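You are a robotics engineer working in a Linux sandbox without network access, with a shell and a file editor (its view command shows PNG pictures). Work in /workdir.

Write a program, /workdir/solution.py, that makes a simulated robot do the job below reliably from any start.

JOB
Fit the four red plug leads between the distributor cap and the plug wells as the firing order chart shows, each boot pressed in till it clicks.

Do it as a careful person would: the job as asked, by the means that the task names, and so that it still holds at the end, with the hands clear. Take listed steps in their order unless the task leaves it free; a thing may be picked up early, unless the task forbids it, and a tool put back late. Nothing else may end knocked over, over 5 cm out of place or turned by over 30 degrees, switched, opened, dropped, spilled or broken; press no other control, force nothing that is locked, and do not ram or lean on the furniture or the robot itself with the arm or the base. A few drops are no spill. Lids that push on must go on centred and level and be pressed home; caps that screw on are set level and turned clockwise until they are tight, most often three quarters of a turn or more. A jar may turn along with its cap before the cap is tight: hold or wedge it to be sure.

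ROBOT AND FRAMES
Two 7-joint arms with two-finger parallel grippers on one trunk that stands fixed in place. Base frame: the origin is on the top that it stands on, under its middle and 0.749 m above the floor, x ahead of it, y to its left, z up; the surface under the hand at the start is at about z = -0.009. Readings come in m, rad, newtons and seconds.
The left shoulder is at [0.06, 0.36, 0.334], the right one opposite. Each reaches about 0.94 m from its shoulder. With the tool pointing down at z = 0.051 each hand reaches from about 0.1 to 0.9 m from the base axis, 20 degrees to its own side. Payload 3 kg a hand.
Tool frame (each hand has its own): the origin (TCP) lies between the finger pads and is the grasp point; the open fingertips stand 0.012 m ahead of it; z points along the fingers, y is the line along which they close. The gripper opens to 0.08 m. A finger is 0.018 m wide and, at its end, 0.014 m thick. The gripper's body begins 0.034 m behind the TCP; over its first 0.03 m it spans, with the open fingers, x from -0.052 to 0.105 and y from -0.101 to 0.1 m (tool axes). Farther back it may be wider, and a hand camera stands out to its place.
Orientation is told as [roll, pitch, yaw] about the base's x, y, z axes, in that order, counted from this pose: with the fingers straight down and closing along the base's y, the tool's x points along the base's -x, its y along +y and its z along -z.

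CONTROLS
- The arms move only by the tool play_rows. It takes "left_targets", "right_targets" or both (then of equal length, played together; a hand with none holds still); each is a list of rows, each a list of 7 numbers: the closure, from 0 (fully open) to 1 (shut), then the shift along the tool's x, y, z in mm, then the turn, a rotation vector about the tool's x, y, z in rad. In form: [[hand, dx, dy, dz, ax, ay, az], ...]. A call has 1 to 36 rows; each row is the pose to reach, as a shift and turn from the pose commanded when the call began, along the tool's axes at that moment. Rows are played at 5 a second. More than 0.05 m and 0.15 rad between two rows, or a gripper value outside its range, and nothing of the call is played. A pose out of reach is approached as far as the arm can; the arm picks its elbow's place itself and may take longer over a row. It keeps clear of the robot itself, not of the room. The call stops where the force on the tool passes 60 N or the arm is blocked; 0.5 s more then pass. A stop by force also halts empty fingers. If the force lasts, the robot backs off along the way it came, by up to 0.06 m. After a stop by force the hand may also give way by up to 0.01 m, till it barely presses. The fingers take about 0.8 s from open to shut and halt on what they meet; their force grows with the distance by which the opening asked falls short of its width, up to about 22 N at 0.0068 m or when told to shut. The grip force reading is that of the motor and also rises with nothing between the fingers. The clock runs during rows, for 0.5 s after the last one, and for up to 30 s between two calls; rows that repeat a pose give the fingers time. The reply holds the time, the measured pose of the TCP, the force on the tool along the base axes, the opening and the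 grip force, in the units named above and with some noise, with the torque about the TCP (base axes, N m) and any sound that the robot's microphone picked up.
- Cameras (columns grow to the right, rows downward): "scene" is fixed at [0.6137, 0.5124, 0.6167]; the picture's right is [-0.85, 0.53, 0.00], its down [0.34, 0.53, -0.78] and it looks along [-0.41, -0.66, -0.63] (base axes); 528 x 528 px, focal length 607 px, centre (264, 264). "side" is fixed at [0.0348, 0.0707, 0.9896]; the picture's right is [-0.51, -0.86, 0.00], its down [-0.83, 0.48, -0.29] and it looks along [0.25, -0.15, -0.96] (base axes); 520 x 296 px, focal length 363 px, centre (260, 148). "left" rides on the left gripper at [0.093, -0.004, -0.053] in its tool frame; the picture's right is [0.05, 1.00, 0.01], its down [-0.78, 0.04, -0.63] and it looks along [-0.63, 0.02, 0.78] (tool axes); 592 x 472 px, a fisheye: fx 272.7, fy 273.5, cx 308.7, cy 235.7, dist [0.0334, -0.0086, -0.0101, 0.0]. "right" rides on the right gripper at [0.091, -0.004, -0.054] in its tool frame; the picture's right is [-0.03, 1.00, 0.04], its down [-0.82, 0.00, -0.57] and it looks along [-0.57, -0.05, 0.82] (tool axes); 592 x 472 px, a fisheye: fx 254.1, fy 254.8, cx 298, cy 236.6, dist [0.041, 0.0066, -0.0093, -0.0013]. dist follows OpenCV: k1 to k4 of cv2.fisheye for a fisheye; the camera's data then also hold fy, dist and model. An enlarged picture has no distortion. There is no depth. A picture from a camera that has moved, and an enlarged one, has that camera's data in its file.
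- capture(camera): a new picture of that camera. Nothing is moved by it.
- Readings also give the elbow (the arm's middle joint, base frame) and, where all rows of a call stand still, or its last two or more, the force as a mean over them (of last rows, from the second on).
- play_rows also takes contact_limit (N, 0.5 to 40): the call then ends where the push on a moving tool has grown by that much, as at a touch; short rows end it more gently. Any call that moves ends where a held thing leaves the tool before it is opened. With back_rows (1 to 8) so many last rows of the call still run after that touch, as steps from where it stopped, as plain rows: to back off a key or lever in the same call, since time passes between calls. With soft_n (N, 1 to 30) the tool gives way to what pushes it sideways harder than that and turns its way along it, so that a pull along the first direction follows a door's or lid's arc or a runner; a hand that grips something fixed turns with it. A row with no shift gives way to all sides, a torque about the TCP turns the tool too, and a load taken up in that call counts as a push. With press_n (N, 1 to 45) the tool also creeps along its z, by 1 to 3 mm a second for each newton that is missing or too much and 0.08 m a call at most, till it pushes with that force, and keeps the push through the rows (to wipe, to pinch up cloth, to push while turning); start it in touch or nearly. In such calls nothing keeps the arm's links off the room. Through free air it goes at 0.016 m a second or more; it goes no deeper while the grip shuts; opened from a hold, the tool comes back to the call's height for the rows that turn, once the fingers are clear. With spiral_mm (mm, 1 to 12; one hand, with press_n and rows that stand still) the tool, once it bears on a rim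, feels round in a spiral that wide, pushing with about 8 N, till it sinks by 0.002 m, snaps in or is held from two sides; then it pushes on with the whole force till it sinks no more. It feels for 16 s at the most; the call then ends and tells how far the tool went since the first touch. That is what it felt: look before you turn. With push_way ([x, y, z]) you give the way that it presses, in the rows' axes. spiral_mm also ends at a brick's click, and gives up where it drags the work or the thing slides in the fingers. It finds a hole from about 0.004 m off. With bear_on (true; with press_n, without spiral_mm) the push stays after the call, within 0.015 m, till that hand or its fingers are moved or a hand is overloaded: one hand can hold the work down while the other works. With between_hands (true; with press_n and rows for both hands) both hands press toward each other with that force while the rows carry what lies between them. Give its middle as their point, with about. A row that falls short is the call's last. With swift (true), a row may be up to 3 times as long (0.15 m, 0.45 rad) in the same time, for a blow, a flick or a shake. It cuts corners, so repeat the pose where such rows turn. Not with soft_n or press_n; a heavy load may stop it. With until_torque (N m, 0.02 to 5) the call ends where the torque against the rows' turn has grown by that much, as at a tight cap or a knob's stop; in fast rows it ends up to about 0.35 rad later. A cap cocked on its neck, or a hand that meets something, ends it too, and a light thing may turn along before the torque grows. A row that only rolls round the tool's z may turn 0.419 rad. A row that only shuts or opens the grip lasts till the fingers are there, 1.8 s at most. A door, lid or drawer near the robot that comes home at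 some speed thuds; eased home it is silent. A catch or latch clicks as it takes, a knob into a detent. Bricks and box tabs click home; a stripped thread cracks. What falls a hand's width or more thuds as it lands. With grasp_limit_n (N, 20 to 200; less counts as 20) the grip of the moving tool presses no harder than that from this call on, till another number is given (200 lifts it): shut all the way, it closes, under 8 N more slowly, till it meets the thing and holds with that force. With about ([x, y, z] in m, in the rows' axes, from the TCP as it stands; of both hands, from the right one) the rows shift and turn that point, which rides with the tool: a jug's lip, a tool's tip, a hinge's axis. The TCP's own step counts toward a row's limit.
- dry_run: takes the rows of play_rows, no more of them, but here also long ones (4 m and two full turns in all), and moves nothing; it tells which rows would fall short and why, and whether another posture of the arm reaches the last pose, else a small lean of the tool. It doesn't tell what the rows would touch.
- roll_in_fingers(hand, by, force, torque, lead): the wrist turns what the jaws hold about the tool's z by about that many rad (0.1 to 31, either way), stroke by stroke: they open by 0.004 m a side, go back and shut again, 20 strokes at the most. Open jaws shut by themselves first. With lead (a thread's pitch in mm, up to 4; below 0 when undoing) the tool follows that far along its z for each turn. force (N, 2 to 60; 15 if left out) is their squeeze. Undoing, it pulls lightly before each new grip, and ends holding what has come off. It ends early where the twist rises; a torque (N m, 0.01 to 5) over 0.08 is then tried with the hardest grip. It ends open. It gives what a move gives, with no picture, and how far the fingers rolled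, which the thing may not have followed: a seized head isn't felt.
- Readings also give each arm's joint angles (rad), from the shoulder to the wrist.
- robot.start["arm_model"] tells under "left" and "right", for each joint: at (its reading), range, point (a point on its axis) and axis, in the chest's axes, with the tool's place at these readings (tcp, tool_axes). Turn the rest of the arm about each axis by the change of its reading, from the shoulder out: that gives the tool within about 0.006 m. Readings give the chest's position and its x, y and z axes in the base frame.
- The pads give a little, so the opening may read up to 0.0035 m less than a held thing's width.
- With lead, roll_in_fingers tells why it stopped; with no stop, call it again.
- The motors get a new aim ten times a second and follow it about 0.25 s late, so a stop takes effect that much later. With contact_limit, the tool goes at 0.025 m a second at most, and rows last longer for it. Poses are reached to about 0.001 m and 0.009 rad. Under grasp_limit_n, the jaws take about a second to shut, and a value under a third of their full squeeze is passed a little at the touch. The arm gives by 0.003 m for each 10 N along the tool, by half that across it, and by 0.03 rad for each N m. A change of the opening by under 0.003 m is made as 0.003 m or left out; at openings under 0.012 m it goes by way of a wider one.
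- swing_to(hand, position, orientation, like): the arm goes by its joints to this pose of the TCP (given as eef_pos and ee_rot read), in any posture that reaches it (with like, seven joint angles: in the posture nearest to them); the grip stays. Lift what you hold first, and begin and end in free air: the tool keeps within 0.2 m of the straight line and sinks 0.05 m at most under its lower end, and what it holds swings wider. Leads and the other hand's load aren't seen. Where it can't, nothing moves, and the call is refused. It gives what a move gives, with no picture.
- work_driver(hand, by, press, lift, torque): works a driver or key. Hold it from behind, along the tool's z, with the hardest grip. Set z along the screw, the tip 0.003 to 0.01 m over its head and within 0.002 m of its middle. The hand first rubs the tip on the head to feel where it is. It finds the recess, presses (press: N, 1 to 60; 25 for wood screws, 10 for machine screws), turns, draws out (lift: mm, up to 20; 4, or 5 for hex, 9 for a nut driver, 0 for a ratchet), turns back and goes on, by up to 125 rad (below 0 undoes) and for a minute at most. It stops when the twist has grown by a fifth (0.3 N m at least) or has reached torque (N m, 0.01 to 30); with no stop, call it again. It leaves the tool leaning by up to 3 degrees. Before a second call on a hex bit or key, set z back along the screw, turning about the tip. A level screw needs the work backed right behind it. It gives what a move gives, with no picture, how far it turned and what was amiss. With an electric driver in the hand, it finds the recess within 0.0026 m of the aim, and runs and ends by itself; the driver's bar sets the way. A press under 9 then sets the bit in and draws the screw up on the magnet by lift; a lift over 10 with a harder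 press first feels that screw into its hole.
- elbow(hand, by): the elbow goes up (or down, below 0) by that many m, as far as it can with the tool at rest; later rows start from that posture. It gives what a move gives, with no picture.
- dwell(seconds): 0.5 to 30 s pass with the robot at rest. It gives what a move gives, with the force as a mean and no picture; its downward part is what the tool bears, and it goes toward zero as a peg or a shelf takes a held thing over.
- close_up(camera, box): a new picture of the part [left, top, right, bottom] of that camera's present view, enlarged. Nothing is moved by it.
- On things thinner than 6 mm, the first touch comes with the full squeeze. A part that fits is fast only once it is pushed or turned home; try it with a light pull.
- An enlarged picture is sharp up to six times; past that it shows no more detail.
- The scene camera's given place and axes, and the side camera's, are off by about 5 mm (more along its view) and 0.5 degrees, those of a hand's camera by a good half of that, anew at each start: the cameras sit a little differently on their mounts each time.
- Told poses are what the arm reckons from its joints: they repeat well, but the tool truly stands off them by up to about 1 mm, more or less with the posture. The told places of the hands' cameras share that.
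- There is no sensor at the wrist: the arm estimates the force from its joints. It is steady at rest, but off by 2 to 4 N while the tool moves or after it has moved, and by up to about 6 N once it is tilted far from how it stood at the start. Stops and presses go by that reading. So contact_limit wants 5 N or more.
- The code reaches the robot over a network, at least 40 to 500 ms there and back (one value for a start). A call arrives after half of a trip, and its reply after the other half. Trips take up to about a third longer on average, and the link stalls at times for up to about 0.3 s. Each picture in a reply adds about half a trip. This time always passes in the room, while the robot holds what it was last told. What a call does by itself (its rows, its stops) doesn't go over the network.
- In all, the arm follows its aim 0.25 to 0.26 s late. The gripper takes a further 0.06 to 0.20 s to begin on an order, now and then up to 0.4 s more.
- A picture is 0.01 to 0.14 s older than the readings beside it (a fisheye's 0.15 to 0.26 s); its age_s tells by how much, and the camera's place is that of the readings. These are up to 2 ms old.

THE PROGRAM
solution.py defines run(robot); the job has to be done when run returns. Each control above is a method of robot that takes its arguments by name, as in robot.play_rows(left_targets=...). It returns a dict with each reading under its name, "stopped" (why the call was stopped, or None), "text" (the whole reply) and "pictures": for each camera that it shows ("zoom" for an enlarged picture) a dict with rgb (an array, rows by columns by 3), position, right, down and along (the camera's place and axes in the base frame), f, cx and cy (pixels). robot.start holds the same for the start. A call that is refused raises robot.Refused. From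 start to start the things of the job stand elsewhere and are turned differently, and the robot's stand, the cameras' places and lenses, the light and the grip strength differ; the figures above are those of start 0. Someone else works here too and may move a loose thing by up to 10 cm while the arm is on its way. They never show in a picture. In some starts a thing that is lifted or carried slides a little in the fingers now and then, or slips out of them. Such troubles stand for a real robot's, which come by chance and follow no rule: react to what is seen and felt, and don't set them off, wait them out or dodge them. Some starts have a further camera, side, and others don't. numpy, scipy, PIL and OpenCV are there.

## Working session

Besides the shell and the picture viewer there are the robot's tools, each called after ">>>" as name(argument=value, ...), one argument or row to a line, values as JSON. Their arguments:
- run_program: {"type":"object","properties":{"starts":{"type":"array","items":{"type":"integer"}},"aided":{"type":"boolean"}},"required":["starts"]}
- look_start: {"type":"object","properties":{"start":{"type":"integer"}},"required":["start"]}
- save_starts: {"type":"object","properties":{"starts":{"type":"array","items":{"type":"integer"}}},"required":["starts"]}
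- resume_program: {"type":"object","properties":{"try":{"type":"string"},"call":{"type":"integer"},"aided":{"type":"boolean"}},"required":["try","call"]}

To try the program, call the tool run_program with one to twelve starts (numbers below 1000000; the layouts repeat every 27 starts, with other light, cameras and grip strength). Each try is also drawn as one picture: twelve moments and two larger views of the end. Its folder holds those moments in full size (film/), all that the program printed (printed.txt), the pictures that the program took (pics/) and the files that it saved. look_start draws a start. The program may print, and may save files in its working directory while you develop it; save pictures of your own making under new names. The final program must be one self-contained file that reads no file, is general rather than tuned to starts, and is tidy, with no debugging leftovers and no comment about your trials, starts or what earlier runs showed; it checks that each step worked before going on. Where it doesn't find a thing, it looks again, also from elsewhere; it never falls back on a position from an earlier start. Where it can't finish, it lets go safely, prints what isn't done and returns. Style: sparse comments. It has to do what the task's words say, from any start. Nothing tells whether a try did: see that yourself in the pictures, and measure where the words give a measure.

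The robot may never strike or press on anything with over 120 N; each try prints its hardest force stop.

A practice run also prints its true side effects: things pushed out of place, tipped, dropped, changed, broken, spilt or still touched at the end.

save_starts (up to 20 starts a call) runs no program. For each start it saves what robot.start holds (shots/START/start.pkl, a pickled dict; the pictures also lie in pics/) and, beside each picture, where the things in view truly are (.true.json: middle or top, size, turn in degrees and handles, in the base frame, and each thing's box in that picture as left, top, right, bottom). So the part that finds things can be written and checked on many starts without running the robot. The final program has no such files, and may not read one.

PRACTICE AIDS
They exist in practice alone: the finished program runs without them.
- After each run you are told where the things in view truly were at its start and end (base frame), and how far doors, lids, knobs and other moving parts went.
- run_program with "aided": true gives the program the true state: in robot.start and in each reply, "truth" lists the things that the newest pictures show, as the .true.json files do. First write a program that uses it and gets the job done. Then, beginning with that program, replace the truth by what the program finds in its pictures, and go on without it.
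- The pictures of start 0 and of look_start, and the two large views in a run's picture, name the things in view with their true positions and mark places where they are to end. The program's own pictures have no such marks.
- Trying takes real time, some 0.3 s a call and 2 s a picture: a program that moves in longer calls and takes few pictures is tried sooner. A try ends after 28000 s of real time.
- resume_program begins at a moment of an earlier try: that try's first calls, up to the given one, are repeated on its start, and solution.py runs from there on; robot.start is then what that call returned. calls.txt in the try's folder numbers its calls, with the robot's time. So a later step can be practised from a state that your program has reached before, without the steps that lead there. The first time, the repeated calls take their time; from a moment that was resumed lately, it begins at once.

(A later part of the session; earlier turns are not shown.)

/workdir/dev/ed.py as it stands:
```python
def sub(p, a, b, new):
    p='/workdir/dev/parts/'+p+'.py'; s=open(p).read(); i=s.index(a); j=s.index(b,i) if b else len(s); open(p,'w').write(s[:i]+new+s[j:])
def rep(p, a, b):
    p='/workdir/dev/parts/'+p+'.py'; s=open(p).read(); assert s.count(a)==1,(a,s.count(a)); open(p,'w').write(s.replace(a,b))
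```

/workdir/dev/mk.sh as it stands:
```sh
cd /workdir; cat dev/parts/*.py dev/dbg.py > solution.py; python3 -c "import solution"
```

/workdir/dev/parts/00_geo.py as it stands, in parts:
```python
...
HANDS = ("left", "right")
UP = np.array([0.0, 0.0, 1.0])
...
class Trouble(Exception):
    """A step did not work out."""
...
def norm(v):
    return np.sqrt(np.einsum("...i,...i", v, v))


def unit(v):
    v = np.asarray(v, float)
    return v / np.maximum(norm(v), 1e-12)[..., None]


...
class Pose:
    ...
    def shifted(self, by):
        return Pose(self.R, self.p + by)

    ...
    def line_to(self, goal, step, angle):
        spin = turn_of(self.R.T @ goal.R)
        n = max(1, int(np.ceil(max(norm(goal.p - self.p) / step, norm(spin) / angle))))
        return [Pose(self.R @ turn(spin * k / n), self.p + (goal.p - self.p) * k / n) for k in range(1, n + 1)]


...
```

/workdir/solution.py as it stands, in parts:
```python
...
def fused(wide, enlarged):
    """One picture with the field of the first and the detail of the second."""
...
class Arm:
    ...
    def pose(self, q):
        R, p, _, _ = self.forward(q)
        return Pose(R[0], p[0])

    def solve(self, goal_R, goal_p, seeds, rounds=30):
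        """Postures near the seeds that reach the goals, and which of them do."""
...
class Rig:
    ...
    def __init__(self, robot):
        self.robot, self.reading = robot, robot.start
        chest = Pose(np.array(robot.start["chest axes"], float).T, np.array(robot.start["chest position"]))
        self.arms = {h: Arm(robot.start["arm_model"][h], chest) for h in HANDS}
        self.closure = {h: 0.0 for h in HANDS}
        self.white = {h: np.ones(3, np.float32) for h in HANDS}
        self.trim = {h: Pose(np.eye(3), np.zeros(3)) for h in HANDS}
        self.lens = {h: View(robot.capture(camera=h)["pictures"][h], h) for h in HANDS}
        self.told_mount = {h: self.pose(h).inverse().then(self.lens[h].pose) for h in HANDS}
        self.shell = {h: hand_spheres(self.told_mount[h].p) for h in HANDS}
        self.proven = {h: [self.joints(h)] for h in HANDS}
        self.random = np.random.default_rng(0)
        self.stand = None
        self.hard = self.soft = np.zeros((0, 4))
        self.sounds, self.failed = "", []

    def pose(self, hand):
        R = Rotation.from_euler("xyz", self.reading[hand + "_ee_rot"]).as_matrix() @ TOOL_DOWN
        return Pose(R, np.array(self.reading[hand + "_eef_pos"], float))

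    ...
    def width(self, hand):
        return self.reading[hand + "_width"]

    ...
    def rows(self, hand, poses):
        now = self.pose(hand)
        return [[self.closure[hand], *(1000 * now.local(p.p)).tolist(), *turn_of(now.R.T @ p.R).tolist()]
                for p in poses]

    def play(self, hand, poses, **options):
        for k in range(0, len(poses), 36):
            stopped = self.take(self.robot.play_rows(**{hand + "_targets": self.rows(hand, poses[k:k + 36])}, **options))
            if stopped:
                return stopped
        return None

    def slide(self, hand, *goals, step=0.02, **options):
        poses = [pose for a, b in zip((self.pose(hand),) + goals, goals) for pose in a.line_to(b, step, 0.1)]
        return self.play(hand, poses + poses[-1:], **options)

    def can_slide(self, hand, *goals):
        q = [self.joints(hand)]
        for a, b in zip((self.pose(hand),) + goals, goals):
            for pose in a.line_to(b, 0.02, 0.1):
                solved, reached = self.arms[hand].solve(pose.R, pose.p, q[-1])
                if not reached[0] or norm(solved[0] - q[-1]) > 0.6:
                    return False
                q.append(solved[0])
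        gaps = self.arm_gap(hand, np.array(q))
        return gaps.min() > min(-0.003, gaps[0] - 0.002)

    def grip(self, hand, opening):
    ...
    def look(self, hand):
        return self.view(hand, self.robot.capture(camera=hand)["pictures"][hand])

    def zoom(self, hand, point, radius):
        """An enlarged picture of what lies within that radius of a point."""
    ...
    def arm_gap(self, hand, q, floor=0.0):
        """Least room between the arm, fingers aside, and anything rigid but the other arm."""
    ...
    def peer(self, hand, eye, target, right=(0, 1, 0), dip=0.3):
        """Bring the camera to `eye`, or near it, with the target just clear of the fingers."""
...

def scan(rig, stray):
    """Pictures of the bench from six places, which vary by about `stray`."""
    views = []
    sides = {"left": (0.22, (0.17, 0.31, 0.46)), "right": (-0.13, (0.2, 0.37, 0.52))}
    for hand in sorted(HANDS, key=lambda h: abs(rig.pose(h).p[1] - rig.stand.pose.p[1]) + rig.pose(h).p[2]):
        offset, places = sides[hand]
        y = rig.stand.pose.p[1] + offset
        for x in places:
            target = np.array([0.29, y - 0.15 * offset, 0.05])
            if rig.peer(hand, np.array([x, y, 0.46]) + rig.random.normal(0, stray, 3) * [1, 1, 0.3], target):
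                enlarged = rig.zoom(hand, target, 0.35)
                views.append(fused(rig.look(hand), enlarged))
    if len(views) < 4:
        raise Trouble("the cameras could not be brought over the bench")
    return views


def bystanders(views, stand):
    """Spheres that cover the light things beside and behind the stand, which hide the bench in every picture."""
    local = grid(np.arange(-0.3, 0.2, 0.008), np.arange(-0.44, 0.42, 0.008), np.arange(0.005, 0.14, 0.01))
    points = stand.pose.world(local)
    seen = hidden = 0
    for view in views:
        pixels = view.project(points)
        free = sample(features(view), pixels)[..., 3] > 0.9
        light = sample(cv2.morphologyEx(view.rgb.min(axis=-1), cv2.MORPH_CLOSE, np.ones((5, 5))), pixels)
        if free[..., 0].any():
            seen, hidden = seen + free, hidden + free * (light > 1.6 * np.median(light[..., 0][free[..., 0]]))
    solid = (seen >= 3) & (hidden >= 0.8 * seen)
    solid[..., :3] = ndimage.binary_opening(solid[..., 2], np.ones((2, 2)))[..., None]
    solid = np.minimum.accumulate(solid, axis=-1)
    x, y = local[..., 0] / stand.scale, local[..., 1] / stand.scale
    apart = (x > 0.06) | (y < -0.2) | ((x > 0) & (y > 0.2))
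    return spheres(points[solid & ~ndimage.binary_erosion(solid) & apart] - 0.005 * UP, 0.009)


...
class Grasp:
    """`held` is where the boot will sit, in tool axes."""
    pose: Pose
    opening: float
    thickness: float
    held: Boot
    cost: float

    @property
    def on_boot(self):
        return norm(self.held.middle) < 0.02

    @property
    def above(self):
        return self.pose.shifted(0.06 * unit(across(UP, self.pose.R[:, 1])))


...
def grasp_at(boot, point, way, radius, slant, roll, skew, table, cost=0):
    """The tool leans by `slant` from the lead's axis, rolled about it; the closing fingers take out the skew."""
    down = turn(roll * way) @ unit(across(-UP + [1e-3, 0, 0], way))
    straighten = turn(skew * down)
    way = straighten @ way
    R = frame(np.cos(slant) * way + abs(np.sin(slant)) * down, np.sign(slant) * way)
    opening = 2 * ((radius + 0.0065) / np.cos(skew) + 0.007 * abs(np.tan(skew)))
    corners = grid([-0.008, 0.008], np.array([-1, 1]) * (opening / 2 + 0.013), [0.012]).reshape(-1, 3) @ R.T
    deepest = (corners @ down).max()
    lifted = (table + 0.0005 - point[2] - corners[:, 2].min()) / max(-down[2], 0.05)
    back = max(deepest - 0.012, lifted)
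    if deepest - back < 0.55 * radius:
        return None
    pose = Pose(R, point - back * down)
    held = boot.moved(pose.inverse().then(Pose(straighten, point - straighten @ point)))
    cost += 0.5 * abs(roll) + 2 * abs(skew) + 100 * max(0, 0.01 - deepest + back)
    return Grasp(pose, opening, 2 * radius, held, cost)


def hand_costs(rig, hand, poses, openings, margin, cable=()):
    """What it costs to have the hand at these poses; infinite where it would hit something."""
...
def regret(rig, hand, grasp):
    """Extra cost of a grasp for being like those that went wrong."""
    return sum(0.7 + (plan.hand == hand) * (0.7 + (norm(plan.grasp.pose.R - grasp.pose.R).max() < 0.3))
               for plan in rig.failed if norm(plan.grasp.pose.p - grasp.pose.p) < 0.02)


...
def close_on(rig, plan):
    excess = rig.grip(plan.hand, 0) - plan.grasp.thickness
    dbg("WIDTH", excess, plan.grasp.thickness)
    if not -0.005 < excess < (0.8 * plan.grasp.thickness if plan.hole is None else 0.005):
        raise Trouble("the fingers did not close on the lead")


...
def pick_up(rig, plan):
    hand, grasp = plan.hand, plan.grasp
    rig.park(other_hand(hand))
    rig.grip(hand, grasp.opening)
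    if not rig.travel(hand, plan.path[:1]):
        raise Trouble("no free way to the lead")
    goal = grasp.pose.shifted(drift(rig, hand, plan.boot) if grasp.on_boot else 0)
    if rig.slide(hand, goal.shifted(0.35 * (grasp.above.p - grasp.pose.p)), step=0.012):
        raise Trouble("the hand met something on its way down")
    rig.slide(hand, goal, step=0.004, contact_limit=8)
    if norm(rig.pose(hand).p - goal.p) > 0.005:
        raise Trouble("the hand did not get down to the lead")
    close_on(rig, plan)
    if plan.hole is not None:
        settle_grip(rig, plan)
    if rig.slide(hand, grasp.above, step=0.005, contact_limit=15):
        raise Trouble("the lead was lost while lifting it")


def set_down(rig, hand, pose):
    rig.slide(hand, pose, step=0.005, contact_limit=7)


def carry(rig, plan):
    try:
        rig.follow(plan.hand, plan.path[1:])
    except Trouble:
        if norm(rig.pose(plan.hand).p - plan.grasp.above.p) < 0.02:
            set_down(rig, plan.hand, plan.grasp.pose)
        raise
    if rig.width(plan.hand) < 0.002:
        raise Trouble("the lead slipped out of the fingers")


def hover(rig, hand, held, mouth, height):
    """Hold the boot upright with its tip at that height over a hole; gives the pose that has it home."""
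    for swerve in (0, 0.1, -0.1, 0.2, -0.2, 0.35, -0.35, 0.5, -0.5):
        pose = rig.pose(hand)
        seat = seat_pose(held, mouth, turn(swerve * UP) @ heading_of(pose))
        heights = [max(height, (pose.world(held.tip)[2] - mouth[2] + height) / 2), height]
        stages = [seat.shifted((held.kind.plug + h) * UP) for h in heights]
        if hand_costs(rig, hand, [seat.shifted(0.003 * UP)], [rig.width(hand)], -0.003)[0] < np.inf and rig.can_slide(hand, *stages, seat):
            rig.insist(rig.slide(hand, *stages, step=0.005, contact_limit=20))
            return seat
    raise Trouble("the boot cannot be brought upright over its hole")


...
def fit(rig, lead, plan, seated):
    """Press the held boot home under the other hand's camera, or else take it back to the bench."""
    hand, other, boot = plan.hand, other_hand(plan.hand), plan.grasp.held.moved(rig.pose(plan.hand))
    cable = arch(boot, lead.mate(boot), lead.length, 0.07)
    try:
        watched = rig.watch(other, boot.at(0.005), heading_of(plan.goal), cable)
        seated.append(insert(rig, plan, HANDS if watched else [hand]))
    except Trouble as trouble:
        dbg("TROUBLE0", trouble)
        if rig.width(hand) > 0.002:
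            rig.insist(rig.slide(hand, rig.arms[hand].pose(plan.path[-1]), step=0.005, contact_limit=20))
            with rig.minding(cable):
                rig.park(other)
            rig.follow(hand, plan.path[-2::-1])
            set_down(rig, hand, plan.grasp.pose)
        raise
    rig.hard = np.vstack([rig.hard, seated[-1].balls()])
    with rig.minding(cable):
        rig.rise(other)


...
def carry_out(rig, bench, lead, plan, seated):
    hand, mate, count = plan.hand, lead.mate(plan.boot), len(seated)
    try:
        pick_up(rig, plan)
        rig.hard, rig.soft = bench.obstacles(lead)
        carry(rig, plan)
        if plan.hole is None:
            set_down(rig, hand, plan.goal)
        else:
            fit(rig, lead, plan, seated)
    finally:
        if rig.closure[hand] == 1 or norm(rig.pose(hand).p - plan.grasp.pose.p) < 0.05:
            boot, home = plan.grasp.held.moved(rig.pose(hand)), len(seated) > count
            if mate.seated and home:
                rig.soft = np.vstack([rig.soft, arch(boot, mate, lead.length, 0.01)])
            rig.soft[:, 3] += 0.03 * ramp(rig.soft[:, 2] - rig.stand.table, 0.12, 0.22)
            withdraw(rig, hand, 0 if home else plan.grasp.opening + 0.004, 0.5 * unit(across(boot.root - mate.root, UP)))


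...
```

```bash
cd /workdir && cat dev/ed.py && grep -n "def sphere_gap" -A14 dev/parts/00_geo.py && grep -n "def line_to" -A8 dev/parts/00_geo.py && cat > /tmp/p.py <<'E'
exec(open('dev/ed.py').read())
rep('50_rig','''                solved, reached = self.arms[hand].solve(pose.R, pose.p, q[-1])
                if not reached[0] or norm(solved[0] - q[-1]) > 0.6:
                    return False
                q.append(solved[0])
        gaps = self.arm_gap(hand, np.array(q))
        return gaps.min() > min(-0.003, gaps[0] - 0.002)
''','''                q.append(self.arms[hand].solve(pose.R, pose.p, q[-1])[0][0])
        gaps = self.arm_gap(hand, np.array(q))
        return (norm(np.diff(q, axis=0)).max() < 0.6 and gaps.min() > min(-0.01, gaps[0] - 0.002)
                and "fall short" not in self.robot.dry_run(**{hand + "_targets": self.rows(hand, goals)})["text"])

    def ease(self, hand, goal):
        """Slide to a pose at which the hand may touch, the last stretch slowly."""
        now = self.pose(hand)
        near = goal.shifted(0.007 * unit(now.p - goal.p))
        self.play(hand, now.line_to(near, 0.005, 0.1) + near.line_to(goal, 0.0012, 0.1) + [goal], contact_limit=8)
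''')
rep('80_act','''    rig.slide(hand, goal, step=0.004, contact_limit=8)
''','''    rig.ease(hand, goal)
''')
rep('80_act','''def set_down(rig, hand, pose):
    rig.slide(hand, pose, step=0.005, contact_limit=7)


''','')
rep('80_act','set_down(rig, plan.hand, plan.grasp.pose)','rig.ease(plan.hand, plan.grasp.pose)')
rep('80_act','set_down(rig, hand, plan.grasp.pose)','rig.ease(hand, plan.grasp.pose)')
rep('80_act','set_down(rig, hand, plan.goal)','rig.ease(hand, plan.goal)')
rep('80_act','''        if hand_costs(rig, hand, [seat.shifted(0.003 * UP)], [rig.width(hand)], -0.003)[0] < np.inf and rig.can_slide(hand, *stages, seat):
''','''        has_room = hand_costs(rig, hand, [seat.shifted(0.003 * UP)], [rig.width(hand)], -0.003)[0] < np.inf
        if has_room and rig.can_slide(hand, *stages, seat.shifted(-0.01 * UP)):
''')
rep('70_plan','''    thickness: float
    held: Boot
''','''    thickness: float
    skew: float
    held: Boot
''')
rep('70_plan','''    cost += 0.5 * abs(roll) + 2 * abs(skew) + 100 * max(0, 0.01 - deepest + back)
    return Grasp(pose, opening, 2 * radius, held, cost)
''','''    cost += 0.5 * abs(roll) + 2 * (abs(skew) + skew ** 2) + 100 * max(0, 0.01 - deepest + back)
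    return Grasp(pose, opening, 2 * radius, abs(skew), held, cost)
''')
rep('70_plan','''    return sum(0.7 + (plan.hand == hand) * (0.7 + (norm(plan.grasp.pose.R - grasp.pose.R).max() < 0.3))
               for plan in rig.failed if norm(plan.grasp.pose.p - grasp.pose.p) < 0.02)
''','''    return 10 * rig.jams * max(0, grasp.skew - 0.2) + sum(
        0.7 + (plan.hand == hand) * (0.7 + (norm(plan.grasp.pose.R - grasp.pose.R).max() < 0.3))
        for plan in rig.failed if norm(plan.grasp.pose.p - grasp.pose.p) < 0.02)
''')
rep('50_rig','''self.sounds, self.failed = "", []''','''self.sounds, self.failed, self.jams = "", [], 0''')
rep('80_act','''        raise Trouble("the fingers did not close on the lead")''','''        rig.jams += excess > 0 and plan.grasp.skew > 0.2
        raise Trouble("the fingers did not close on the lead")''')
sub('60_survey','def scan(','def bystanders','''def scan(rig, stray):
    """Pictures of the bench from six places, which vary by about `stray`."""
    sides = {"left": (0.22, (0.17, 0.31, 0.46)), "right": (-0.13, (0.2, 0.37, 0.52))}
    hands = sorted(HANDS, key=lambda h: abs(rig.pose(h).p[1] - rig.stand.pose.p[1]) + rig.pose(h).p[2])
    views = {}
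    for hand in hands + hands[:1]:
        offset, places = sides[hand]
        y = rig.stand.pose.p[1] + offset
        target = np.array([0.29, y - 0.15 * offset, 0.05])
        for x in places:
            if x not in views and rig.peer(hand, rig.random.normal([x, y, 0.46], [stray, stray, 0.3 * stray]), target):
                enlarged = rig.zoom(hand, target, 0.35)
                views[x] = fused(rig.look(hand), enlarged)
    if len(views) < 4:
        rig.soft[:, 3] -= 0.008  # an arm that is hemmed in by cables may pass closer next time
        raise Trouble("the cameras could not be brought over the bench")
    return list(views.values())


''')
E
python3 /tmp/p.py && sh dev/mk.sh && python3 -c "import ast;ast.parse(open('solution.py').read())" && grep -n "def scan" -A22 solution.py | head -30
```

```text
def sub(p, a, b, new):
    p='/workdir/dev/parts/'+p+'.py'; s=open(p).read(); i=s.index(a); j=s.index(b,i) if b else len(s); open(p,'w').write(s[:i]+new+s[j:])
def rep(p, a, b):
    p='/workdir/dev/parts/'+p+'.py'; s=open(p).read(); assert s.count(a)==1,(a,s.count(a)); open(p,'w').write(s.replace(a,b))
157:def sphere_gap(points, balls, far=0.13):
158-    """Distance from points to the nearest of some spheres, up to `far`."""
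159-    distance, index = cKDTree(balls[:, :3]).query(points, k=3, distance_upper_bound=far)
160-    return np.minimum(distance - np.append(balls[:, 3], 0)[index], far).min(axis=-1)
79:    def line_to(self, goal, step, angle):
80-        spin = turn_of(self.R.T @ goal.R)
81-        n = max(1, int(np.ceil(max(norm(goal.p - self.p) / step, norm(spin) / angle))))
82-        return [Pose(self.R @ turn(spin * k / n), self.p + (goal.p - self.p) * k / n) for k in range(1, n + 1)]
83-
84-
85-class View:
86-    """A picture with its camera model; `pose` has the axes right, down and along."""
87-
1318:def scan(rig, stray):
1319-    """Pictures of the bench from six places, which vary by about `stray`."""
1320-    sides = {"left": (0.22, (0.17, 0.31, 0.46)), "right": (-0.13, (0.2, 0.37, 0.52))}
1321-    hands = sorted(HANDS, key=lambda h: abs(rig.pose(h).p[1] - rig.stand.pose.p[1]) + rig.pose(h).p[2])
1322-    views = {}
1323-    for hand in hands + hands[:1]:
1324-        offset, places = sides[hand]
1325-        y = rig.stand.pose.p[1] + offset
1326-        target = np.array([0.29, y - 0.15 * offset, 0.05])
1327-        for x in places:
1328-            if x not in views and rig.peer(hand, rig.random.normal([x, y, 0.46], [stray, stray, 0.3 * stray]), target):
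1329-                enlarged = rig.zoom(hand, target, 0.35)
1330-                views[x] = fused(rig.look(hand), enlarged)
1331-    if len(views) < 4:
1332-        rig.soft[:, 3] -= 0.008  # an arm that is hemmed in by cables may pass closer next time
1333-        raise Trouble("the cameras could not be brought over the bench")
1334-    return list(views.values())
1335-
1336-
1337-def bystanders(views, stand):
1338-    """Spheres that cover the light things beside and behind the stand, which hide the bench in every picture."""
1339-    local = grid(np.arange(-0.3, 0.2, 0.008), np.arange(-0.44, 0.42, 0.008), np.arange(0.005, 0.14, 0.01))
1340-    points = stand.pose.world(local)
```

```bash
cd /workdir && grep -n "^def unit" -A3 dev/parts/00_geo.py; df -h /workdir | tail -1; du -sh runs; rm -rf runs/013_* runs/022_*; du -sh runs
```

```text
32:def unit(v):
33-    v = np.asarray(v, float)
34-    return v / np.maximum(norm(v), 1e-12)[..., None]
35-
/dev/vda        252G  7.8G   74G  10% /
6.2G	runs
5.9G	runs
```

>>> run_program(
  starts=[56,58,59,60,61,62],
  aided=true,
)

```text
start 56: the program ran to its end; ended at 1308 s after 712 calls; force stops 0; side effects: none; picture: runs/023_start56/film.png
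truly, at the start (base frame, m): plug lead middle [0.153, -0.122, -0.002]; short lead boot middle [0.096, 0.091, 0.001], turned 15.0 degrees; long lead boot middle [0.214, -0.351, 0.004], turned 15.0 degrees; plug lead middle [0.22, 0.065, 0.001]; short lead boot middle [0.203, 0.286, 0.001], turned 3.0 degrees; long lead boot middle [0.235, -0.17, 0.004], turned 1.0 degrees; plug lead middle [0.244, -0.034, -0.002]; short lead boot middle [0.142, 0.161, 0.001], turned 33.0 degrees; long lead boot middle [0.304, -0.259, 0.004], turned 7.0 degrees; plug lead middle [0.292, -0.031, -0.002]; short lead boot middle [0.235, 0.183, 0.001], turned 14.0 degrees; long lead boot middle [0.352, -0.26, 0.004], turned 15.0 degrees; shimmed tappet middle [0.544, -0.382, 0.005], turned -34.0 degrees; shimmed tappet middle [0.448, -0.419, 0.005], turned -86.0 degrees; camshaft middle [0.473, -0.505, 0.035], turned -167.0 degrees; firing order chart middle [0.591, 0.049, 0.124], turned -86.0 degrees
truly, at the end (base frame, m): plug lead middle [0.374, -0.008, 0.204]; short lead boot middle [0.341, 0.07, 0.096], turned 58.0 degrees; long lead boot middle [0.401, -0.076, 0.069], turned 106.0 degrees; plug lead middle [0.403, -0.003, 0.188]; short lead boot middle [0.377, 0.128, 0.096], turned 48.0 degrees; long lead boot middle [0.413, -0.131, 0.069], turned 145.0 degrees; plug lead middle [0.41, -0.057, 0.188]; short lead boot middle [0.388, 0.081, 0.097], turned 57.0 degrees; long lead boot middle [0.426, -0.185, 0.069], turned -171.0 degrees; plug lead middle [0.366, 0.047, 0.206]; short lead boot middle [0.329, 0.118, 0.097], turned 53.0 degrees; long lead boot middle [0.387, -0.021, 0.069], turned -141.0 degrees; camshaft middle [0.473, -0.505, 0.035], turned -167.0 degrees
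Looking again: the fingers did not close on the lead.
All four leads are fitted.

start 58: the program ran to its end; ended at 1126 s after 667 calls; force stops 0; side effects: none; picture: runs/023_start58/film.png
truly, at the start (base frame, m): plug lead middle [0.155, 0.024, -0.002]; short lead boot middle [0.128, 0.242, 0.001], turned 7.0 degrees; long lead boot middle [0.182, -0.208, 0.003], turned 7.0 degrees; plug lead middle [0.198, 0.142, -0.002]; short lead boot middle [0.167, 0.359, 0.001], turned 8.0 degrees; long lead boot middle [0.231, -0.09, 0.003], turned 8.0 degrees; plug lead middle [0.252, 0.015, -0.002]; short lead boot middle [0.234, 0.234, 0.001], turned 5.0 degrees; long lead boot middle [0.27, -0.218, 0.003], turned 5.0 degrees; plug lead middle [0.305, 0.031, -0.002]; short lead boot middle [0.293, 0.251, 0.001], turned 3.0 degrees; long lead boot middle [0.317, -0.203, 0.003], turned 3.0 degrees; firing order chart middle [0.611, -0.007, 0.119], turned -81.0 degrees; shimmed tappet middle [0.42, -0.33, 0.007], turned -67.0 degrees; shimmed tappet middle [0.485, -0.396, 0.007], turned -53.0 degrees; shimmed tappet middle [0.321, -0.351, 0.007], turned -122.0 degrees
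truly, at the end (base frame, m): plug lead middle [0.391, 0.084, 0.2]; short lead boot middle [0.369, 0.156, 0.091], turned 17.0 degrees; long lead boot middle [0.398, 0.016, 0.065], turned -161.0 degrees; plug lead middle [0.389, 0.031, 0.198]; short lead boot middle [0.371, 0.11, 0.091], turned -81.0 degrees; long lead boot middle [0.401, -0.038, 0.065], turned -175.0 degrees; plug lead middle [0.411, -0.02, 0.184]; short lead boot middle [0.417, 0.111, 0.091], turned 54.0 degrees; long lead boot middle [0.405, -0.144, 0.065], turned 144.0 degrees; plug lead middle [0.415, 0.032, 0.187]; short lead boot middle [0.415, 0.158, 0.091], turned -45.0 degrees; long lead boot middle [0.403, -0.091, 0.065], turned -40.0 degrees; camshaft middle [0.389, -0.475, 0.03], turned -177.0 degrees
All four leads are fitted.

start 59: the program ran to its end; ended at 917 s after 537 calls; force stops 0; side effects: none; picture: runs/023_start59/film.png
truly, at the start (base frame, m): plug lead middle [0.168, 0.008, 0.003]; short lead boot middle [0.119, 0.22, 0.005], turned 13.0 degrees; long lead boot middle [0.218, -0.217, 0.007], turned 13.0 degrees; plug lead middle [0.239, -0.018, 0.003]; short lead boot middle [0.187, 0.193, 0.005], turned 14.0 degrees; long lead boot middle [0.294, -0.243, 0.007], turned 14.0 degrees; plug lead middle [0.291, -0.039, 0.003]; short lead boot middle [0.238, 0.173, 0.005], turned 14.0 degrees; long lead boot middle [0.346, -0.263, 0.007], turned 14.0 degrees; plug lead middle [0.322, 0.074, 0.003]; short lead boot middle [0.275, 0.287, 0.005], turned 12.0 degrees; long lead boot middle [0.369, -0.152, 0.007], turned 12.0 degrees; firing order chart middle [0.64, -0.04, 0.136], turned -83.0 degrees; shimmed tappet middle [0.435, -0.36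, 0.011], turned -85.0 degrees; shimmed tappet middle [0.477, -0.413, 0.011], turned -100.0 degrees; shimmed tappet middle [0.592, -0.384, 0.011], turned -87.0 degrees
truly, at the end (base frame, m): plug lead middle [0.41, 0.01, 0.194]; short lead boot middle [0.381, 0.077, 0.088], turned 59.0 degrees; long lead boot middle [0.434, -0.05, 0.064], turned 87.0 degrees; plug lead middle [0.402, 0.057, 0.194]; short lead boot middle [0.37, 0.118, 0.088], turned 59.0 degrees; long lead boot middle [0.422, -0.003, 0.064], turned 170.0 degrees; plug lead middle [0.441, -0.034, 0.184]; short lead boot middle [0.422, 0.087, 0.088], turned 53.0 degrees; long lead boot middle [0.458, -0.146, 0.064], turned 115.0 degrees; plug lead middle [0.436, 0.014, 0.186]; short lead boot middle [0.412, 0.128, 0.088], turned -33.0 degrees; long lead boot middle [0.446, -0.098, 0.064], turned -110.0 degrees
All four leads are fitted.

start 60: the program ran to its end; ended at 1036 s after 560 calls; force stops 0; side effects: none; picture: runs/023_start60/film.png
truly, at the start (base frame, m): plug lead middle [0.223, -0.161, -0.005]; short lead boot middle [0.145, 0.044, -0.002], turned 21.0 degrees; long lead boot middle [0.305, -0.379, 0.0], turned 21.0 degrees; plug lead middle [0.245, -0.043, -0.005]; short lead boot middle [0.191, 0.169, -0.002], turned 14.0 degrees; long lead boot middle [0.302, -0.269, 0.0], turned 14.0 degrees; plug lead middle [0.256, 0.056, -0.005]; short lead boot middle [0.188, 0.264, -0.002], turned 18.0 degrees; long lead boot middle [0.328, -0.166, 0.0], turned 18.0 degrees; plug lead middle [0.352, -0.074, -0.005]; short lead boot middle [0.278, 0.133, -0.002], turned 19.0 degrees; long lead boot middle [0.429, -0.294, 0.0], turned 19.0 degrees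; firing order chart middle [0.654, -0.016, 0.126], turned -73.0 degrees; camshaft middle [0.51, -0.499, 0.032], turned -167.0 degrees; shimmed tappet middle [0.573, -0.328, 0.003], turned -25.0 degrees; shimmed tappet middle [0.498, -0.425, 0.003], turned -81.0 degrees
truly, at the end (base frame, m): plug lead middle [0.413, 0.046, 0.194]; short lead boot middle [0.38, 0.115, 0.085], turned -35.0 degrees; long lead boot middle [0.432, -0.014, 0.06], turned -176.0 degrees; plug lead middle [0.452, -0.046, 0.179]; short lead boot middle [0.434, 0.08, 0.086], turned 19.0 degrees; long lead boot middle [0.466, -0.167, 0.06], turned 139.0 degrees; plug lead middle [0.448, -0.001, 0.181]; short lead boot middle [0.424, 0.124, 0.085], turned -34.0 degrees; long lead boot middle [0.454, -0.116, 0.06], turned 176.0 degrees; plug lead middle [0.419, -0.002, 0.193]; short lead boot middle [0.39, 0.071, 0.085], turned 57.0 degrees; long lead boot middle [0.443, -0.065, 0.06], turned 113.0 degrees
All four leads are fitted.

start 61: the program ran to its end; ended at 944 s after 505 calls; force stops 0; side effects: none; picture: runs/023_start61/film.png
truly, at the start (base frame, m): plug lead middle [0.151, -0.048, 0.002]; short lead boot middle [0.142, 0.17, 0.004], turned 2.0 degrees; long lead boot middle [0.159, -0.278, 0.006], turned 2.0 degrees; plug lead middle [0.202, 0.005, 0.002]; short lead boot middle [0.2, 0.222, 0.004], turned 0.0 degrees; long lead boot middle [0.202, -0.226, 0.006], turned 0.0 degrees; plug lead middle [0.244, -0.003, 0.002]; short lead boot middle [0.242, 0.214, 0.004], turned 0.0 degrees; long lead boot middle [0.245, -0.234, 0.006], turned 0.0 degrees; plug lead middle [0.299, 0.068, 0.002]; short lead boot middle [0.285, 0.285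, 0.004], turned 3.0 degrees; long lead boot middle [0.311, -0.162, 0.006], turned 3.0 degrees; firing order chart middle [0.565, -0.09, 0.133], turned -88.0 degrees; shimmed tappet middle [0.428, -0.357, 0.01], turned -82.0 degrees; shimmed tappet middle [0.37, -0.373, 0.01], turned -145.0 degrees
truly, at the end (base frame, m): plug lead middle [0.374, 0.06, 0.193]; short lead boot middle [0.358, 0.129, 0.086], turned 60.0 degrees; long lead boot middle [0.379, 0.001, 0.063], turned 70.0 degrees; plug lead middle [0.39, -0.031, 0.182]; short lead boot middle [0.4, 0.087, 0.086], turned 59.0 degrees; long lead boot middle [0.38, -0.145, 0.063], turned 136.0 degrees; plug lead middle [0.366, 0.013, 0.192]; short lead boot middle [0.358, 0.087, 0.086], turned 7.0 degrees; long lead boot middle [0.38, -0.048, 0.063], turned 108.0 degrees; plug lead middle [0.395, 0.014, 0.184]; short lead boot middle [0.4, 0.129, 0.086], turned -48.0 degrees; long lead boot middle [0.38, -0.096, 0.063], turned -50.0 degrees; camshaft middle [0.351, -0.49, 0.036], turned -180.0 degrees
All four leads are fitted.

start 62: the program ran to its end; ended at 1095 s after 629 calls; force stops 0; side effects: none; picture: runs/023_start62/film.png
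truly, at the start (base frame, m): plug lead middle [0.185, 0.114, 0.003]; short lead boot middle [0.202, 0.333, 0.006], turned -4.0 degrees; long lead boot middle [0.167, -0.118, 0.008], turned -4.0 degrees; plug lead middle [0.235, 0.026, 0.003]; short lead boot middle [0.209, 0.243, 0.006], turned 7.0 degrees; long lead boot middle [0.263, -0.206, 0.008], turned 7.0 degrees; plug lead middle [0.296, 0.025, 0.003]; short lead boot middle [0.27, 0.242, 0.006], turned 7.0 degrees; long lead boot middle [0.323, -0.206, 0.008], turned 7.0 degrees; plug lead middle [0.352, 0.061, 0.003]; short lead boot middle [0.327, 0.279, 0.006], turned 7.0 degrees; long lead boot middle [0.379, -0.17, 0.008], turned 7.0 degrees; shimmed tappet middle [0.531, -0.284, 0.011], turned -77.0 degrees; firing order chart middle [0.62, 0.154, 0.14], turned -77.0 degrees; shimmed tappet middle [0.497, -0.367, 0.011], turned -23.0 degrees; shimmed tappet middle [0.386, -0.353, 0.011], turned -109.0 degrees
truly, at the end (base frame, m): plug lead middle [0.416, 0.064, 0.202]; short lead boot middle [0.398, 0.133, 0.093], turned -123.0 degrees; long lead boot middle [0.437, -0.007, 0.069], turned -50.0 degrees; plug lead middle [0.414, 0.108, 0.2]; short lead boot middle [0.393, 0.178, 0.093], turned 66.0 degrees; long lead boot middle [0.431, 0.044, 0.068], turned 94.0 degrees; plug lead middle [0.446, 0.009, 0.187]; short lead boot middle [0.442, 0.138, 0.093], turned 57.0 degrees; long lead boot middle [0.449, -0.11, 0.068], turned 150.0 degrees; plug lead middle [0.449, 0.059, 0.19]; short lead boot middle [0.437, 0.182, 0.093], turned 56.0 degrees; long lead boot middle [0.443, -0.059, 0.068], turned 173.0 degrees; camshaft middle [0.459, -0.446, 0.039], turned -173.0 degrees
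All four leads are fitted.
```

```bash
cd /workdir && python3 dev/sum.py 023_start56 023_start58 023_start59 023_start60 023_start61 023_start62 | grep -E "==|T:|h- |ref|STOP|cpu|P[0-9]* P|P50" | cut -c1-200
```

```text
== 023_start56
4) llss 52 63 -- -- | h- s (-8,22,0) r c7.8 g1.5 sl90 ro0 sk25 az68 #278
7) ls 52 63 40 -- | h- s (-25,17,0) l c9.5 g5.4 sl54 ro0 sk13 az95 #455
9) l 52 63 40 7- | h1 l (-17,-15,3) r c5.8 g2.3 sl50 ro39 sk-28 az-6 #562 T:the fingers did not close on the lead
10) l 52 63 40 7- | h- l (-18,-15,4) l c7.4 g1.2 sl70 ro30 sk0 az-141 #597
cpu 251 rssMB 559
== 023_start58
4) llss 52 63 -- -- | h- s (-25,23,0) r c7.5 g2.5 sl89 ro0 sk4 az86 #278
6) lls 52 63 4- --* | h0 l (-16,-10,4) r c3.5 g0.6 sl50 ro-29 sk0 az12 #377 ref P27!
7) ls 52 63 40 -- | h- s (-20,35,0) r c9.2 g4.0 sl91 ro0 sk2 az-93 #445
9) l 52 63 40 7- | h- l (-14,-11,5) r c6.7 g0.9 sl52 ro0 sk0 az-120 #555
cpu 234 rssMB 528
== 023_start59
cpu 172 rssMB 528
== 023_start60
6) ls 52 63 40 -- | h- s (-11,17,0) r c5.2 g1.0 sl110 ro0 sk0 az-77 #398
cpu 163 rssMB 528
== 023_start61
cpu 183 rssMB 541
== 023_start62
4) llss 52 63 -- -- | h- s (-19,22,0) r c8.0 g3.1 sl88 ro0 sk-7 az85 #293
7) ls 52 63 40 -- | h- s (-19,31,0) r c8.7 g4.2 sl92 ro0 sk-1 az-107 #460
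cpu 218 rssMB 532
```

>>> run_program(
  starts=[65,66,67,68,69,70],
  aided=true,
)

```text
start 65: the program ran to its end; ended at 1018 s after 578 calls; force stops 0; side effects: none; picture: runs/024_start65/film.png
truly, at the start (base frame, m): plug lead middle [0.187, 0.059, 0.001]; short lead boot middle [0.258, 0.264, 0.0], turned -17.0 degrees; long lead boot middle [0.083, -0.146, 0.002], turned 152.0 degrees; plug lead middle [0.169, -0.046, -0.002]; short lead boot middle [0.171, 0.172, 0.0], turned -3.0 degrees; long lead boot middle [0.171, -0.276, 0.002], turned 0.0 degrees; plug lead middle [0.241, -0.07, -0.002]; short lead boot middle [0.259, 0.147, 0.0], turned -5.0 degrees; long lead boot middle [0.221, -0.3, 0.002], turned -5.0 degrees; plug lead middle [0.29, -0.018, -0.002]; short lead boot middle [0.305, 0.2, 0.0], turned -4.0 degrees; long lead boot middle [0.272, -0.248, 0.002], turned -4.0 degrees; firing order chart middle [0.587, -0.027, 0.119], turned -101.0 degrees; shimmed tappet middle [0.424, -0.483, 0.005], turned -138.0 degrees; camshaft middle [0.307, -0.548, 0.035], turned 173.0 degrees; shimmed tappet middle [0.265, -0.47, 0.005], turned -127.0 degrees
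truly, at the end (base frame, m): plug lead middle [0.394, -0.097, 0.178]; short lead boot middle [0.423, 0.019, 0.082], turned 78.0 degrees; long lead boot middle [0.375, -0.21, 0.059], turned 49.0 degrees; plug lead middle [0.383, -0.047, 0.188]; short lead boot middle [0.381, 0.025, 0.082], turned 11.0 degrees; long lead boot middle [0.386, -0.113, 0.059], turned 103.0 degrees; plug lead middle [0.392, -0.009, 0.189]; short lead boot middle [0.386, 0.067, 0.082], turned -54.0 degrees; long lead boot middle [0.392, -0.064, 0.059], turned 166.0 degrees; plug lead middle [0.404, -0.056, 0.179]; short lead boot middle [0.428, 0.062, 0.083], turned 9.0 degrees; long lead boot middle [0.38, -0.161, 0.059], turned 33.0 degrees; camshaft middle [0.307, -0.548, 0.035], turned 173.0 degrees
All four leads are fitted.

start 66: the program ran to its end; ended at 1151 s after 657 calls; force stops 1, the hardest at 60 N; side effects: none; picture: runs/024_start66/film.png
truly, at the start (base frame, m): plug lead middle [0.22, 0.092, -0.002]; short lead boot middle [0.287, 0.302, 0.002], turned -17.0 degrees; long lead boot middle [0.141, -0.13, 0.004], turned -20.0 degrees; plug lead middle [0.257, -0.003, -0.002]; short lead boot middle [0.273, 0.217, 0.002], turned -3.0 degrees; long lead boot middle [0.235, -0.238, 0.004], turned -6.0 degrees; plug lead middle [0.304, -0.015, -0.002]; short lead boot middle [0.327, 0.204, 0.002], turned -6.0 degrees; long lead boot middle [0.279, -0.249, 0.004], turned -6.0 degrees; plug lead middle [0.361, -0.036, -0.002]; short lead boot middle [0.388, 0.183, 0.002], turned -7.0 degrees; long lead boot middle [0.331, -0.27, 0.004], turned -7.0 degrees; firing order chart middle [0.671, -0.111, 0.116], turned -97.0 degrees; shimmed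 tappet middle [0.425, -0.383, 0.007], turned -69.0 degrees; shimmed tappet middle [0.35, -0.375, 0.007], turned -125.0 degrees
truly, at the end (base frame, m): plug lead middle [0.451, -0.065, 0.187]; short lead boot middle [0.474, 0.069, 0.094], turned 45.0 degrees; long lead boot middle [0.422, -0.191, 0.068], turned 108.0 degrees; plug lead middle [0.441, 0.045, 0.204]; short lead boot middle [0.431, 0.122, 0.095], turned -41.0 degrees; long lead boot middle [0.44, -0.026, 0.068], turned -130.0 degrees; plug lead middle [0.461, -0.018, 0.188]; short lead boot middle [0.479, 0.116, 0.094], turned -29.0 degrees; long lead boot middle [0.428, -0.136, 0.068], turned 161.0 degrees; plug lead middle [0.432, -0.009, 0.203]; short lead boot middle [0.426, 0.074, 0.095], turned 17.0 degrees; long lead boot middle [0.434, -0.081, 0.068], turned 112.0 degrees; camshaft middle [0.359, -0.511, 0.034], turned 174.0 degrees
Looking again: the hand did not get down to the lead.
All four leads are fitted.

start 67: the program ran to its end; ended at 1006 s after 569 calls; force stops 0; side effects: none; picture: runs/024_start67/film.png
truly, at the start (base frame, m): plug lead middle [0.208, 0.017, -0.003]; short lead boot middle [0.219, 0.237, 0.0], turned -3.0 degrees; long lead boot middle [0.195, -0.218, 0.003], turned -3.0 degrees; plug lead middle [0.248, -0.062, -0.002]; short lead boot middle [0.204, 0.153, 0.008], turned 16.0 degrees; long lead boot middle [0.298, -0.292, 0.003], turned 13.0 degrees; plug lead middle [0.298, -0.05, -0.003]; short lead boot middle [0.255, 0.167, 0.0], turned 11.0 degrees; long lead boot middle [0.344, -0.28, 0.003], turned 11.0 degrees; plug lead middle [0.34, -0.008, -0.003]; short lead boot middle [0.292, 0.207, 0.0], turned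 12.0 degrees; long lead boot middle [0.39, -0.238, 0.003], turned 12.0 degrees; shimmed tappet middle [0.476, -0.373, 0.005], turned -58.0 degrees; shimmed tappet middle [0.566, -0.389, 0.005], turned -101.0 degrees; firing order chart middle [0.626, 0.049, 0.134], turned -78.0 degrees; shimmed tappet middle [0.392, -0.423, 0.005], turned -51.0 degrees
truly, at the end (base frame, m): plug lead middle [0.421, -0.004, 0.201]; short lead boot middle [0.388, 0.072, 0.093], turned 56.0 degrees; long lead boot middle [0.442, -0.074, 0.067], turned 164.0 degrees; plug lead middle [0.411, 0.048, 0.2]; short lead boot middle [0.379, 0.118, 0.093], turned 56.0 degrees; long lead boot middle [0.431, -0.02, 0.067], turned 165.0 degrees; plug lead middle [0.453, -0.054, 0.185]; short lead boot middle [0.435, 0.081, 0.093], turned 45.0 degrees; long lead boot middle [0.463, -0.182, 0.066], turned -147.0 degrees; plug lead middle [0.447, -0.001, 0.188]; short lead boot middle [0.426, 0.127, 0.093], turned -37.0 degrees; long lead boot middle [0.452, -0.128, 0.067], turned -106.0 degrees
All four leads are fitted.

start 68: the program ran to its end; ended at 995 s after 577 calls; force stops 0; side effects: none; picture: runs/024_start68/film.png
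truly, at the start (base frame, m): plug lead middle [0.238, 0.043, -0.003]; short lead boot middle [0.282, 0.256, -0.002], turned -10.0 degrees; long lead boot middle [0.178, -0.179, 0.0], turned -27.0 degrees; plug lead middle [0.219, -0.094, -0.005]; short lead boot middle [0.125, 0.097, -0.002], turned 37.0 degrees; long lead boot middle [0.273, -0.317, 0.0], turned 11.0 degrees; plug lead middle [0.266, -0.029, -0.002]; short lead boot middle [0.194, 0.175, -0.002], turned 17.0 degrees; long lead boot middle [0.308, -0.254, 0.0], turned 5.0 degrees; plug lead middle [0.346, -0.072, -0.005]; short lead boot middle [0.302, 0.141, -0.002], turned 11.0 degrees; long lead boot middle [0.391, -0.297, 0.0], turned 11.0 degrees; firing order chart middle [0.581, 0.069, 0.118], turned -77.0 degrees; shimmed tappet middle [0.547, -0.379, 0.004], turned -34.0 degrees; shimmed tappet middle [0.443, -0.385, 0.004], turned -74.0 degrees; camshaft middle [0.453, -0.501, 0.032], turned -173.0 degrees
truly, at the end (base frame, m): plug lead middle [0.439, -0.038, 0.177]; short lead boot middle [0.431, 0.077, 0.079], turned 50.0 degrees; long lead boot middle [0.439, -0.154, 0.056], turned 137.0 degrees; plug lead middle [0.408, 0.05, 0.185]; short lead boot middle [0.384, 0.114, 0.079], turned -38.0 degrees; long lead boot middle [0.421, -0.011, 0.056], turned 171.0 degrees; plug lead middle [0.435, -0.003, 0.174]; short lead boot middle [0.426, 0.119, 0.079], turned 51.0 degrees; long lead boot middle [0.433, -0.106, 0.056], turned 157.0 degrees; plug lead middle [0.409, 0.003, 0.186]; short lead boot middle [0.39, 0.072, 0.079], turned 52.0 degrees; long lead boot middle [0.427, -0.059, 0.056], turned 106.0 degrees; camshaft middle [0.453, -0.501, 0.032], turned -173.0 degrees
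Looking again: the cameras could not be brought over the bench.
All four leads are fitted.

start 69: the program ran to its end; ended at 1027 s after 652 calls; force stops 0; side effects: none; picture: runs/024_start69/film.png
truly, at the start (base frame, m): plug lead middle [0.161, 0.049, 0.0]; short lead boot middle [0.197, 0.267, 0.004], turned -9.0 degrees; long lead boot middle [0.123, -0.184, 0.006], turned -9.0 degrees; plug lead middle [0.245, 0.064, 0.0]; short lead boot middle [0.279, 0.282, 0.004], turned -9.0 degrees; long lead boot middle [0.212, -0.169, 0.006], turned -8.0 degrees; plug lead middle [0.25, -0.103, 0.001]; short lead boot middle [0.251, 0.117, 0.011], turned 12.0 degrees; long lead boot middle [0.248, -0.339, 0.006], turned -1.0 degrees; plug lead middle [0.314, -0.048, 0.0]; short lead boot middle [0.316, 0.173, 0.004], turned 0.0 degrees; long lead boot middle [0.313, -0.284, 0.006], turned 0.0 degrees; firing order chart middle [0.617, 0.053, 0.137], turned -99.0 degrees; shimmed tappet middle [0.429, -0.394, 0.008], turned -118.0 degrees; shimmed tappet middle [0.398, -0.452, 0.008], turned -52.0 degrees; camshaft middle [0.356, -0.534, 0.038], turned 178.0 degrees
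truly, at the end (base frame, m): plug lead middle [0.418, -0.029, 0.193]; short lead boot middle [0.427, 0.102, 0.098], turned -48.0 degrees; long lead boot middle [0.395, -0.156, 0.071], turned -111.0 degrees; plug lead middle [0.39, -0.025, 0.205]; short lead boot middle [0.377, 0.056, 0.098], turned 50.0 degrees; long lead boot middle [0.397, -0.1, 0.071], turned 127.0 degrees; plug lead middle [0.395, 0.02, 0.206]; short lead boot middle [0.379, 0.104, 0.098], turned -59.0 degrees; long lead boot middle [0.399, -0.044, 0.071], turned -171.0 degrees; plug lead middle [0.412, -0.083, 0.191]; short lead boot middle [0.425, 0.054, 0.098], turned 47.0 degrees; long lead boot middle [0.394, -0.212, 0.071], turned -180.0 degrees; camshaft middle [0.356, -0.534, 0.038], turned 178.0 degrees
Looking again: the fingers did not close on the lead.
Looking again: a move was stopped (left hand): the held thing left the tool.
All four leads are fitted.

start 70: the program ran to its end; ended at 1174 s after 692 calls; force stops 0; side effects: none; picture: runs/024_start70/film.png
truly, at the start (base frame, m): plug lead middle [0.169, 0.021, -0.001]; short lead boot middle [0.216, 0.236, 0.002], turned -13.0 degrees; long lead boot middle [0.117, -0.208, 0.005], turned -13.0 degrees; plug lead middle [0.237, -0.067, -0.001]; short lead boot middle [0.272, 0.15, 0.002], turned -10.0 degrees; long lead boot middle [0.199, -0.299, 0.005], turned -10.0 degrees; plug lead middle [0.233, 0.085, 0.006]; short lead boot middle [0.39, 0.24, 0.002], turned 139.0 degrees; long lead boot middle [0.052, -0.065, 0.005], turned -55.0 degrees; plug lead middle [0.284, -0.076, 0.002]; short lead boot middle [0.329, 0.14, 0.003], turned -18.0 degrees; long lead boot middle [0.221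, -0.303, 0.005], turned 165.0 degrees; firing order chart middle [0.617, -0.061, 0.133], turned -101.0 degrees; shimmed tappet middle [0.408, -0.447, 0.008], turned -75.0 degrees; camshaft middle [0.31, -0.56, 0.035], turned 171.0 degrees; shimmed tappet middle [0.319, -0.491, 0.008], turned -121.0 degrees
truly, at the end (base frame, m): plug lead middle [0.422, -0.12, 0.187]; short lead boot middle [0.454, 0.012, 0.094], turned 8.0 degrees; long lead boot middle [0.39, -0.243, 0.068], turned 91.0 degrees; plug lead middle [0.422, -0.017, 0.202]; short lead boot middle [0.415, 0.066, 0.095], turned -55.0 degrees; long lead boot middle [0.415, -0.08, 0.068], turned 139.0 degrees; plug lead middle [0.434, -0.074, 0.188]; short lead boot middle [0.461, 0.058, 0.094], turned -42.0 degrees; long lead boot middle [0.398, -0.188, 0.068], turned 112.0 degrees; plug lead middle [0.401, -0.059, 0.202]; short lead boot middle [0.407, 0.02, 0.094], turned 137.0 degrees; long lead boot middle [0.407, -0.134, 0.068], turned -15.0 degrees; camshaft middle [0.31, -0.56, 0.035], turned 171.0 degrees; shimmed tappet middle [0.319, -0.491, 0.008], turned -121.0 degrees
Looking again: the lead was lost while lifting it.
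All four leads are fitted.
```

```bash
cd /workdir && python3 dev/sum.py 024_start65 024_start66 024_start67 024_start68 024_start69 024_start70 | grep -E "==|T:|h- |ref|STOP|cpu|P[0-9]* P|P50" | cut -c1-200; grep -B8 -A4 "passed its limit" runs/024_start66/dbg.txt | sed -E 's/ +/ /g' | cut -c1-260 | head -20
```

```text
== 024_start65
7) l 52 63 40 7- | h- l (-15,-18,3) l c9.0 g0.9 sl70 ro28 sk0 az-133 #470
cpu 168 rssMB 552
== 024_start66
2) lllsss 52 -- -- -- | h6 s (-18,30,0) r c3.3 g0.9 sl64 ro0 sk0 az28 #160 P STOP#188
6) ls 52 63 40 -- | h- s (-7,19,0) l c17.1 g13.2 sl75 ro4 sk-43 az97 #397 T:the hand did not get down to the lead
7) ls 52 63 40 -- | h- s (-7,19,1) r c16.6 g9.7 sl54 ro0 sk23 az108 #432
8) ls 52 63 40 -- | h- s (-7,18,0) r c9.6 g5.8 sl92 ro0 sk32 az-93 #474
cpu 204 rssMB 542
== 024_start67
4) llss 52 63 -- --* | h- s (-18,21,1) l c9.5 g4.9 sl92 ro0 sk6 az-88 #287
8) l 52 63 40 7- | h1 l (-19,-12,4) r c4.0 g0.4 sl50 ro-31 sk0 az0 #497 ref P27!
cpu 160 rssMB 533
== 024_start68
3) lllss 52 6- --* --* | h3 l (-19,-15,3) l c3.7 g0.4 sl50 ro0 sk0 az70 #221 P39! T:the cameras could not be brought over th
7) ls 52 63 40 -- | h- s (-9,16,0) r c5.2 g1.0 sl110 ro0 sk0 az-78 #399
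cpu 267 rssMB 534
== 024_start69
3) lllss 52 6- -- --* | h3 l (-6,-19,4) l c4.6 g1.7 sl50 ro-2 sk-28 az-12 #231 T:the fingers did not close on the lead
4) lllss 52 6- -- --* | h- l (-6,-19,4) l c7.2 g2.3 sl70 ro16 sk0 az-149 #267
9) l 52 63 40 7- | h1 l (-16,-13,3) l c3.9 g0.5 sl50 ro0 sk0 az-12 #543 T:a move was stopped (left hand): the held
cpu 185 rssMB 533
== 024_start70
2) lllsss 52 -- -- -- | h6 s (-17,20,0) l c2.1 g0.2 sl50 ro0 sk0 az-6 #160 T:the lead was lost while lifting it
6) lls 52 63 4- --* | h- l (-13,-12,4) l c5.2 g0.5 sl70 ro22 sk0 az-121 #374
8) ls 52 63 40 -- | h- s (-11,20,0) r c4.0 g0.9 sl128 ro0 sk0 az-90 #484
10) l 52 63 40 7- | h- l (-11,-18,4) l c5.6 g1.1 sl70 ro29 sk0 az-123 #585
cpu 236 rssMB 537
#184 play_rows right 320.1 [0.4679, 0.0666, 0.1106] F [-0.6, 1.4, 3.6] w 0.0157 q [ 1.42 0.49 -0.52 2.23 -2.43 0.58 -3.29] the right tool went since the first touch: [0.0, 0.0004, -0.0006] stopped in row 11 (right hand): it sank and bears again, or is held fro
PRESS0 [ 0.8 0.8 11.2]
#185 play_rows right 322.6 [0.4678, 0.0665, 0.1105] F [-1.9, -0.5, 13.4] w 0.0157 q [ 1.42 0.5 -0.52 2.23 -2.43 0.59 -3.29] 
PRESS 14 [ 0.6 0.8 11.1] [-0.5 -0.1] [-1. -1. 11.]
#186 play_rows right 325.0 [0.4679, 0.0663, 0.106] F [-2.3, -2.6, 19.9] w 0.0157 q [ 1.41 0.51 -0.51 2.23 -2.44 0.6 -3.25] 
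PRESS 21 [0.6 0.6 6.6] [ 0.4 -0.3] [-3. -3. 18.]
#187 play_rows right 327.5 [0.468, 0.0664, 0.1053] F [-4.1, -4.1, 27.8] w 0.0157 q [ 1.41 0.51 -0.52 2.23 -2.43 0.59 -3.27] 
PRESS 27 [0.8 0.6 5.9] [-0.1 0. ] [-5. -3. 26.]
#188 play_rows right 329.9 [0.4677, 0.0665, 0.1007] F [-0.2, 1.6, 2.6] w 0.0157 q [ 1.41 0.52 -0.51 2.23 -2.44 0.6 -3.26] heard: snap stopped in row 9 (right hand): the force on the tool passed its limit at 60 N (the readings are from after the stop); the comm
PRESS 33 heard: snap [0.5 0.8 1.3] [ 0. -0.1] [1. 1. 0.]
#189 play_rows right 332.4 [0.4677, 0.0665, 0.1007] F [-1.1, 1.3, 5.5] w 0.0157 q [ 1.41 0.52 -0.51 2.23 -2.44 0.6 -3.26] 
PRESS 4 heard: snap [0.5 0.8 1.3] [ 0.1 -0.2] [0. 1. 3.]
#190 swing_to left 334.9 [0.4556, 0.322, 0.3456] F [-3.2, 3.0, 0.7] w 0.0602 q [ 0.12 -0.31 -0.48 2.57 1.06 1.43 -0.63] dq 0.01
```

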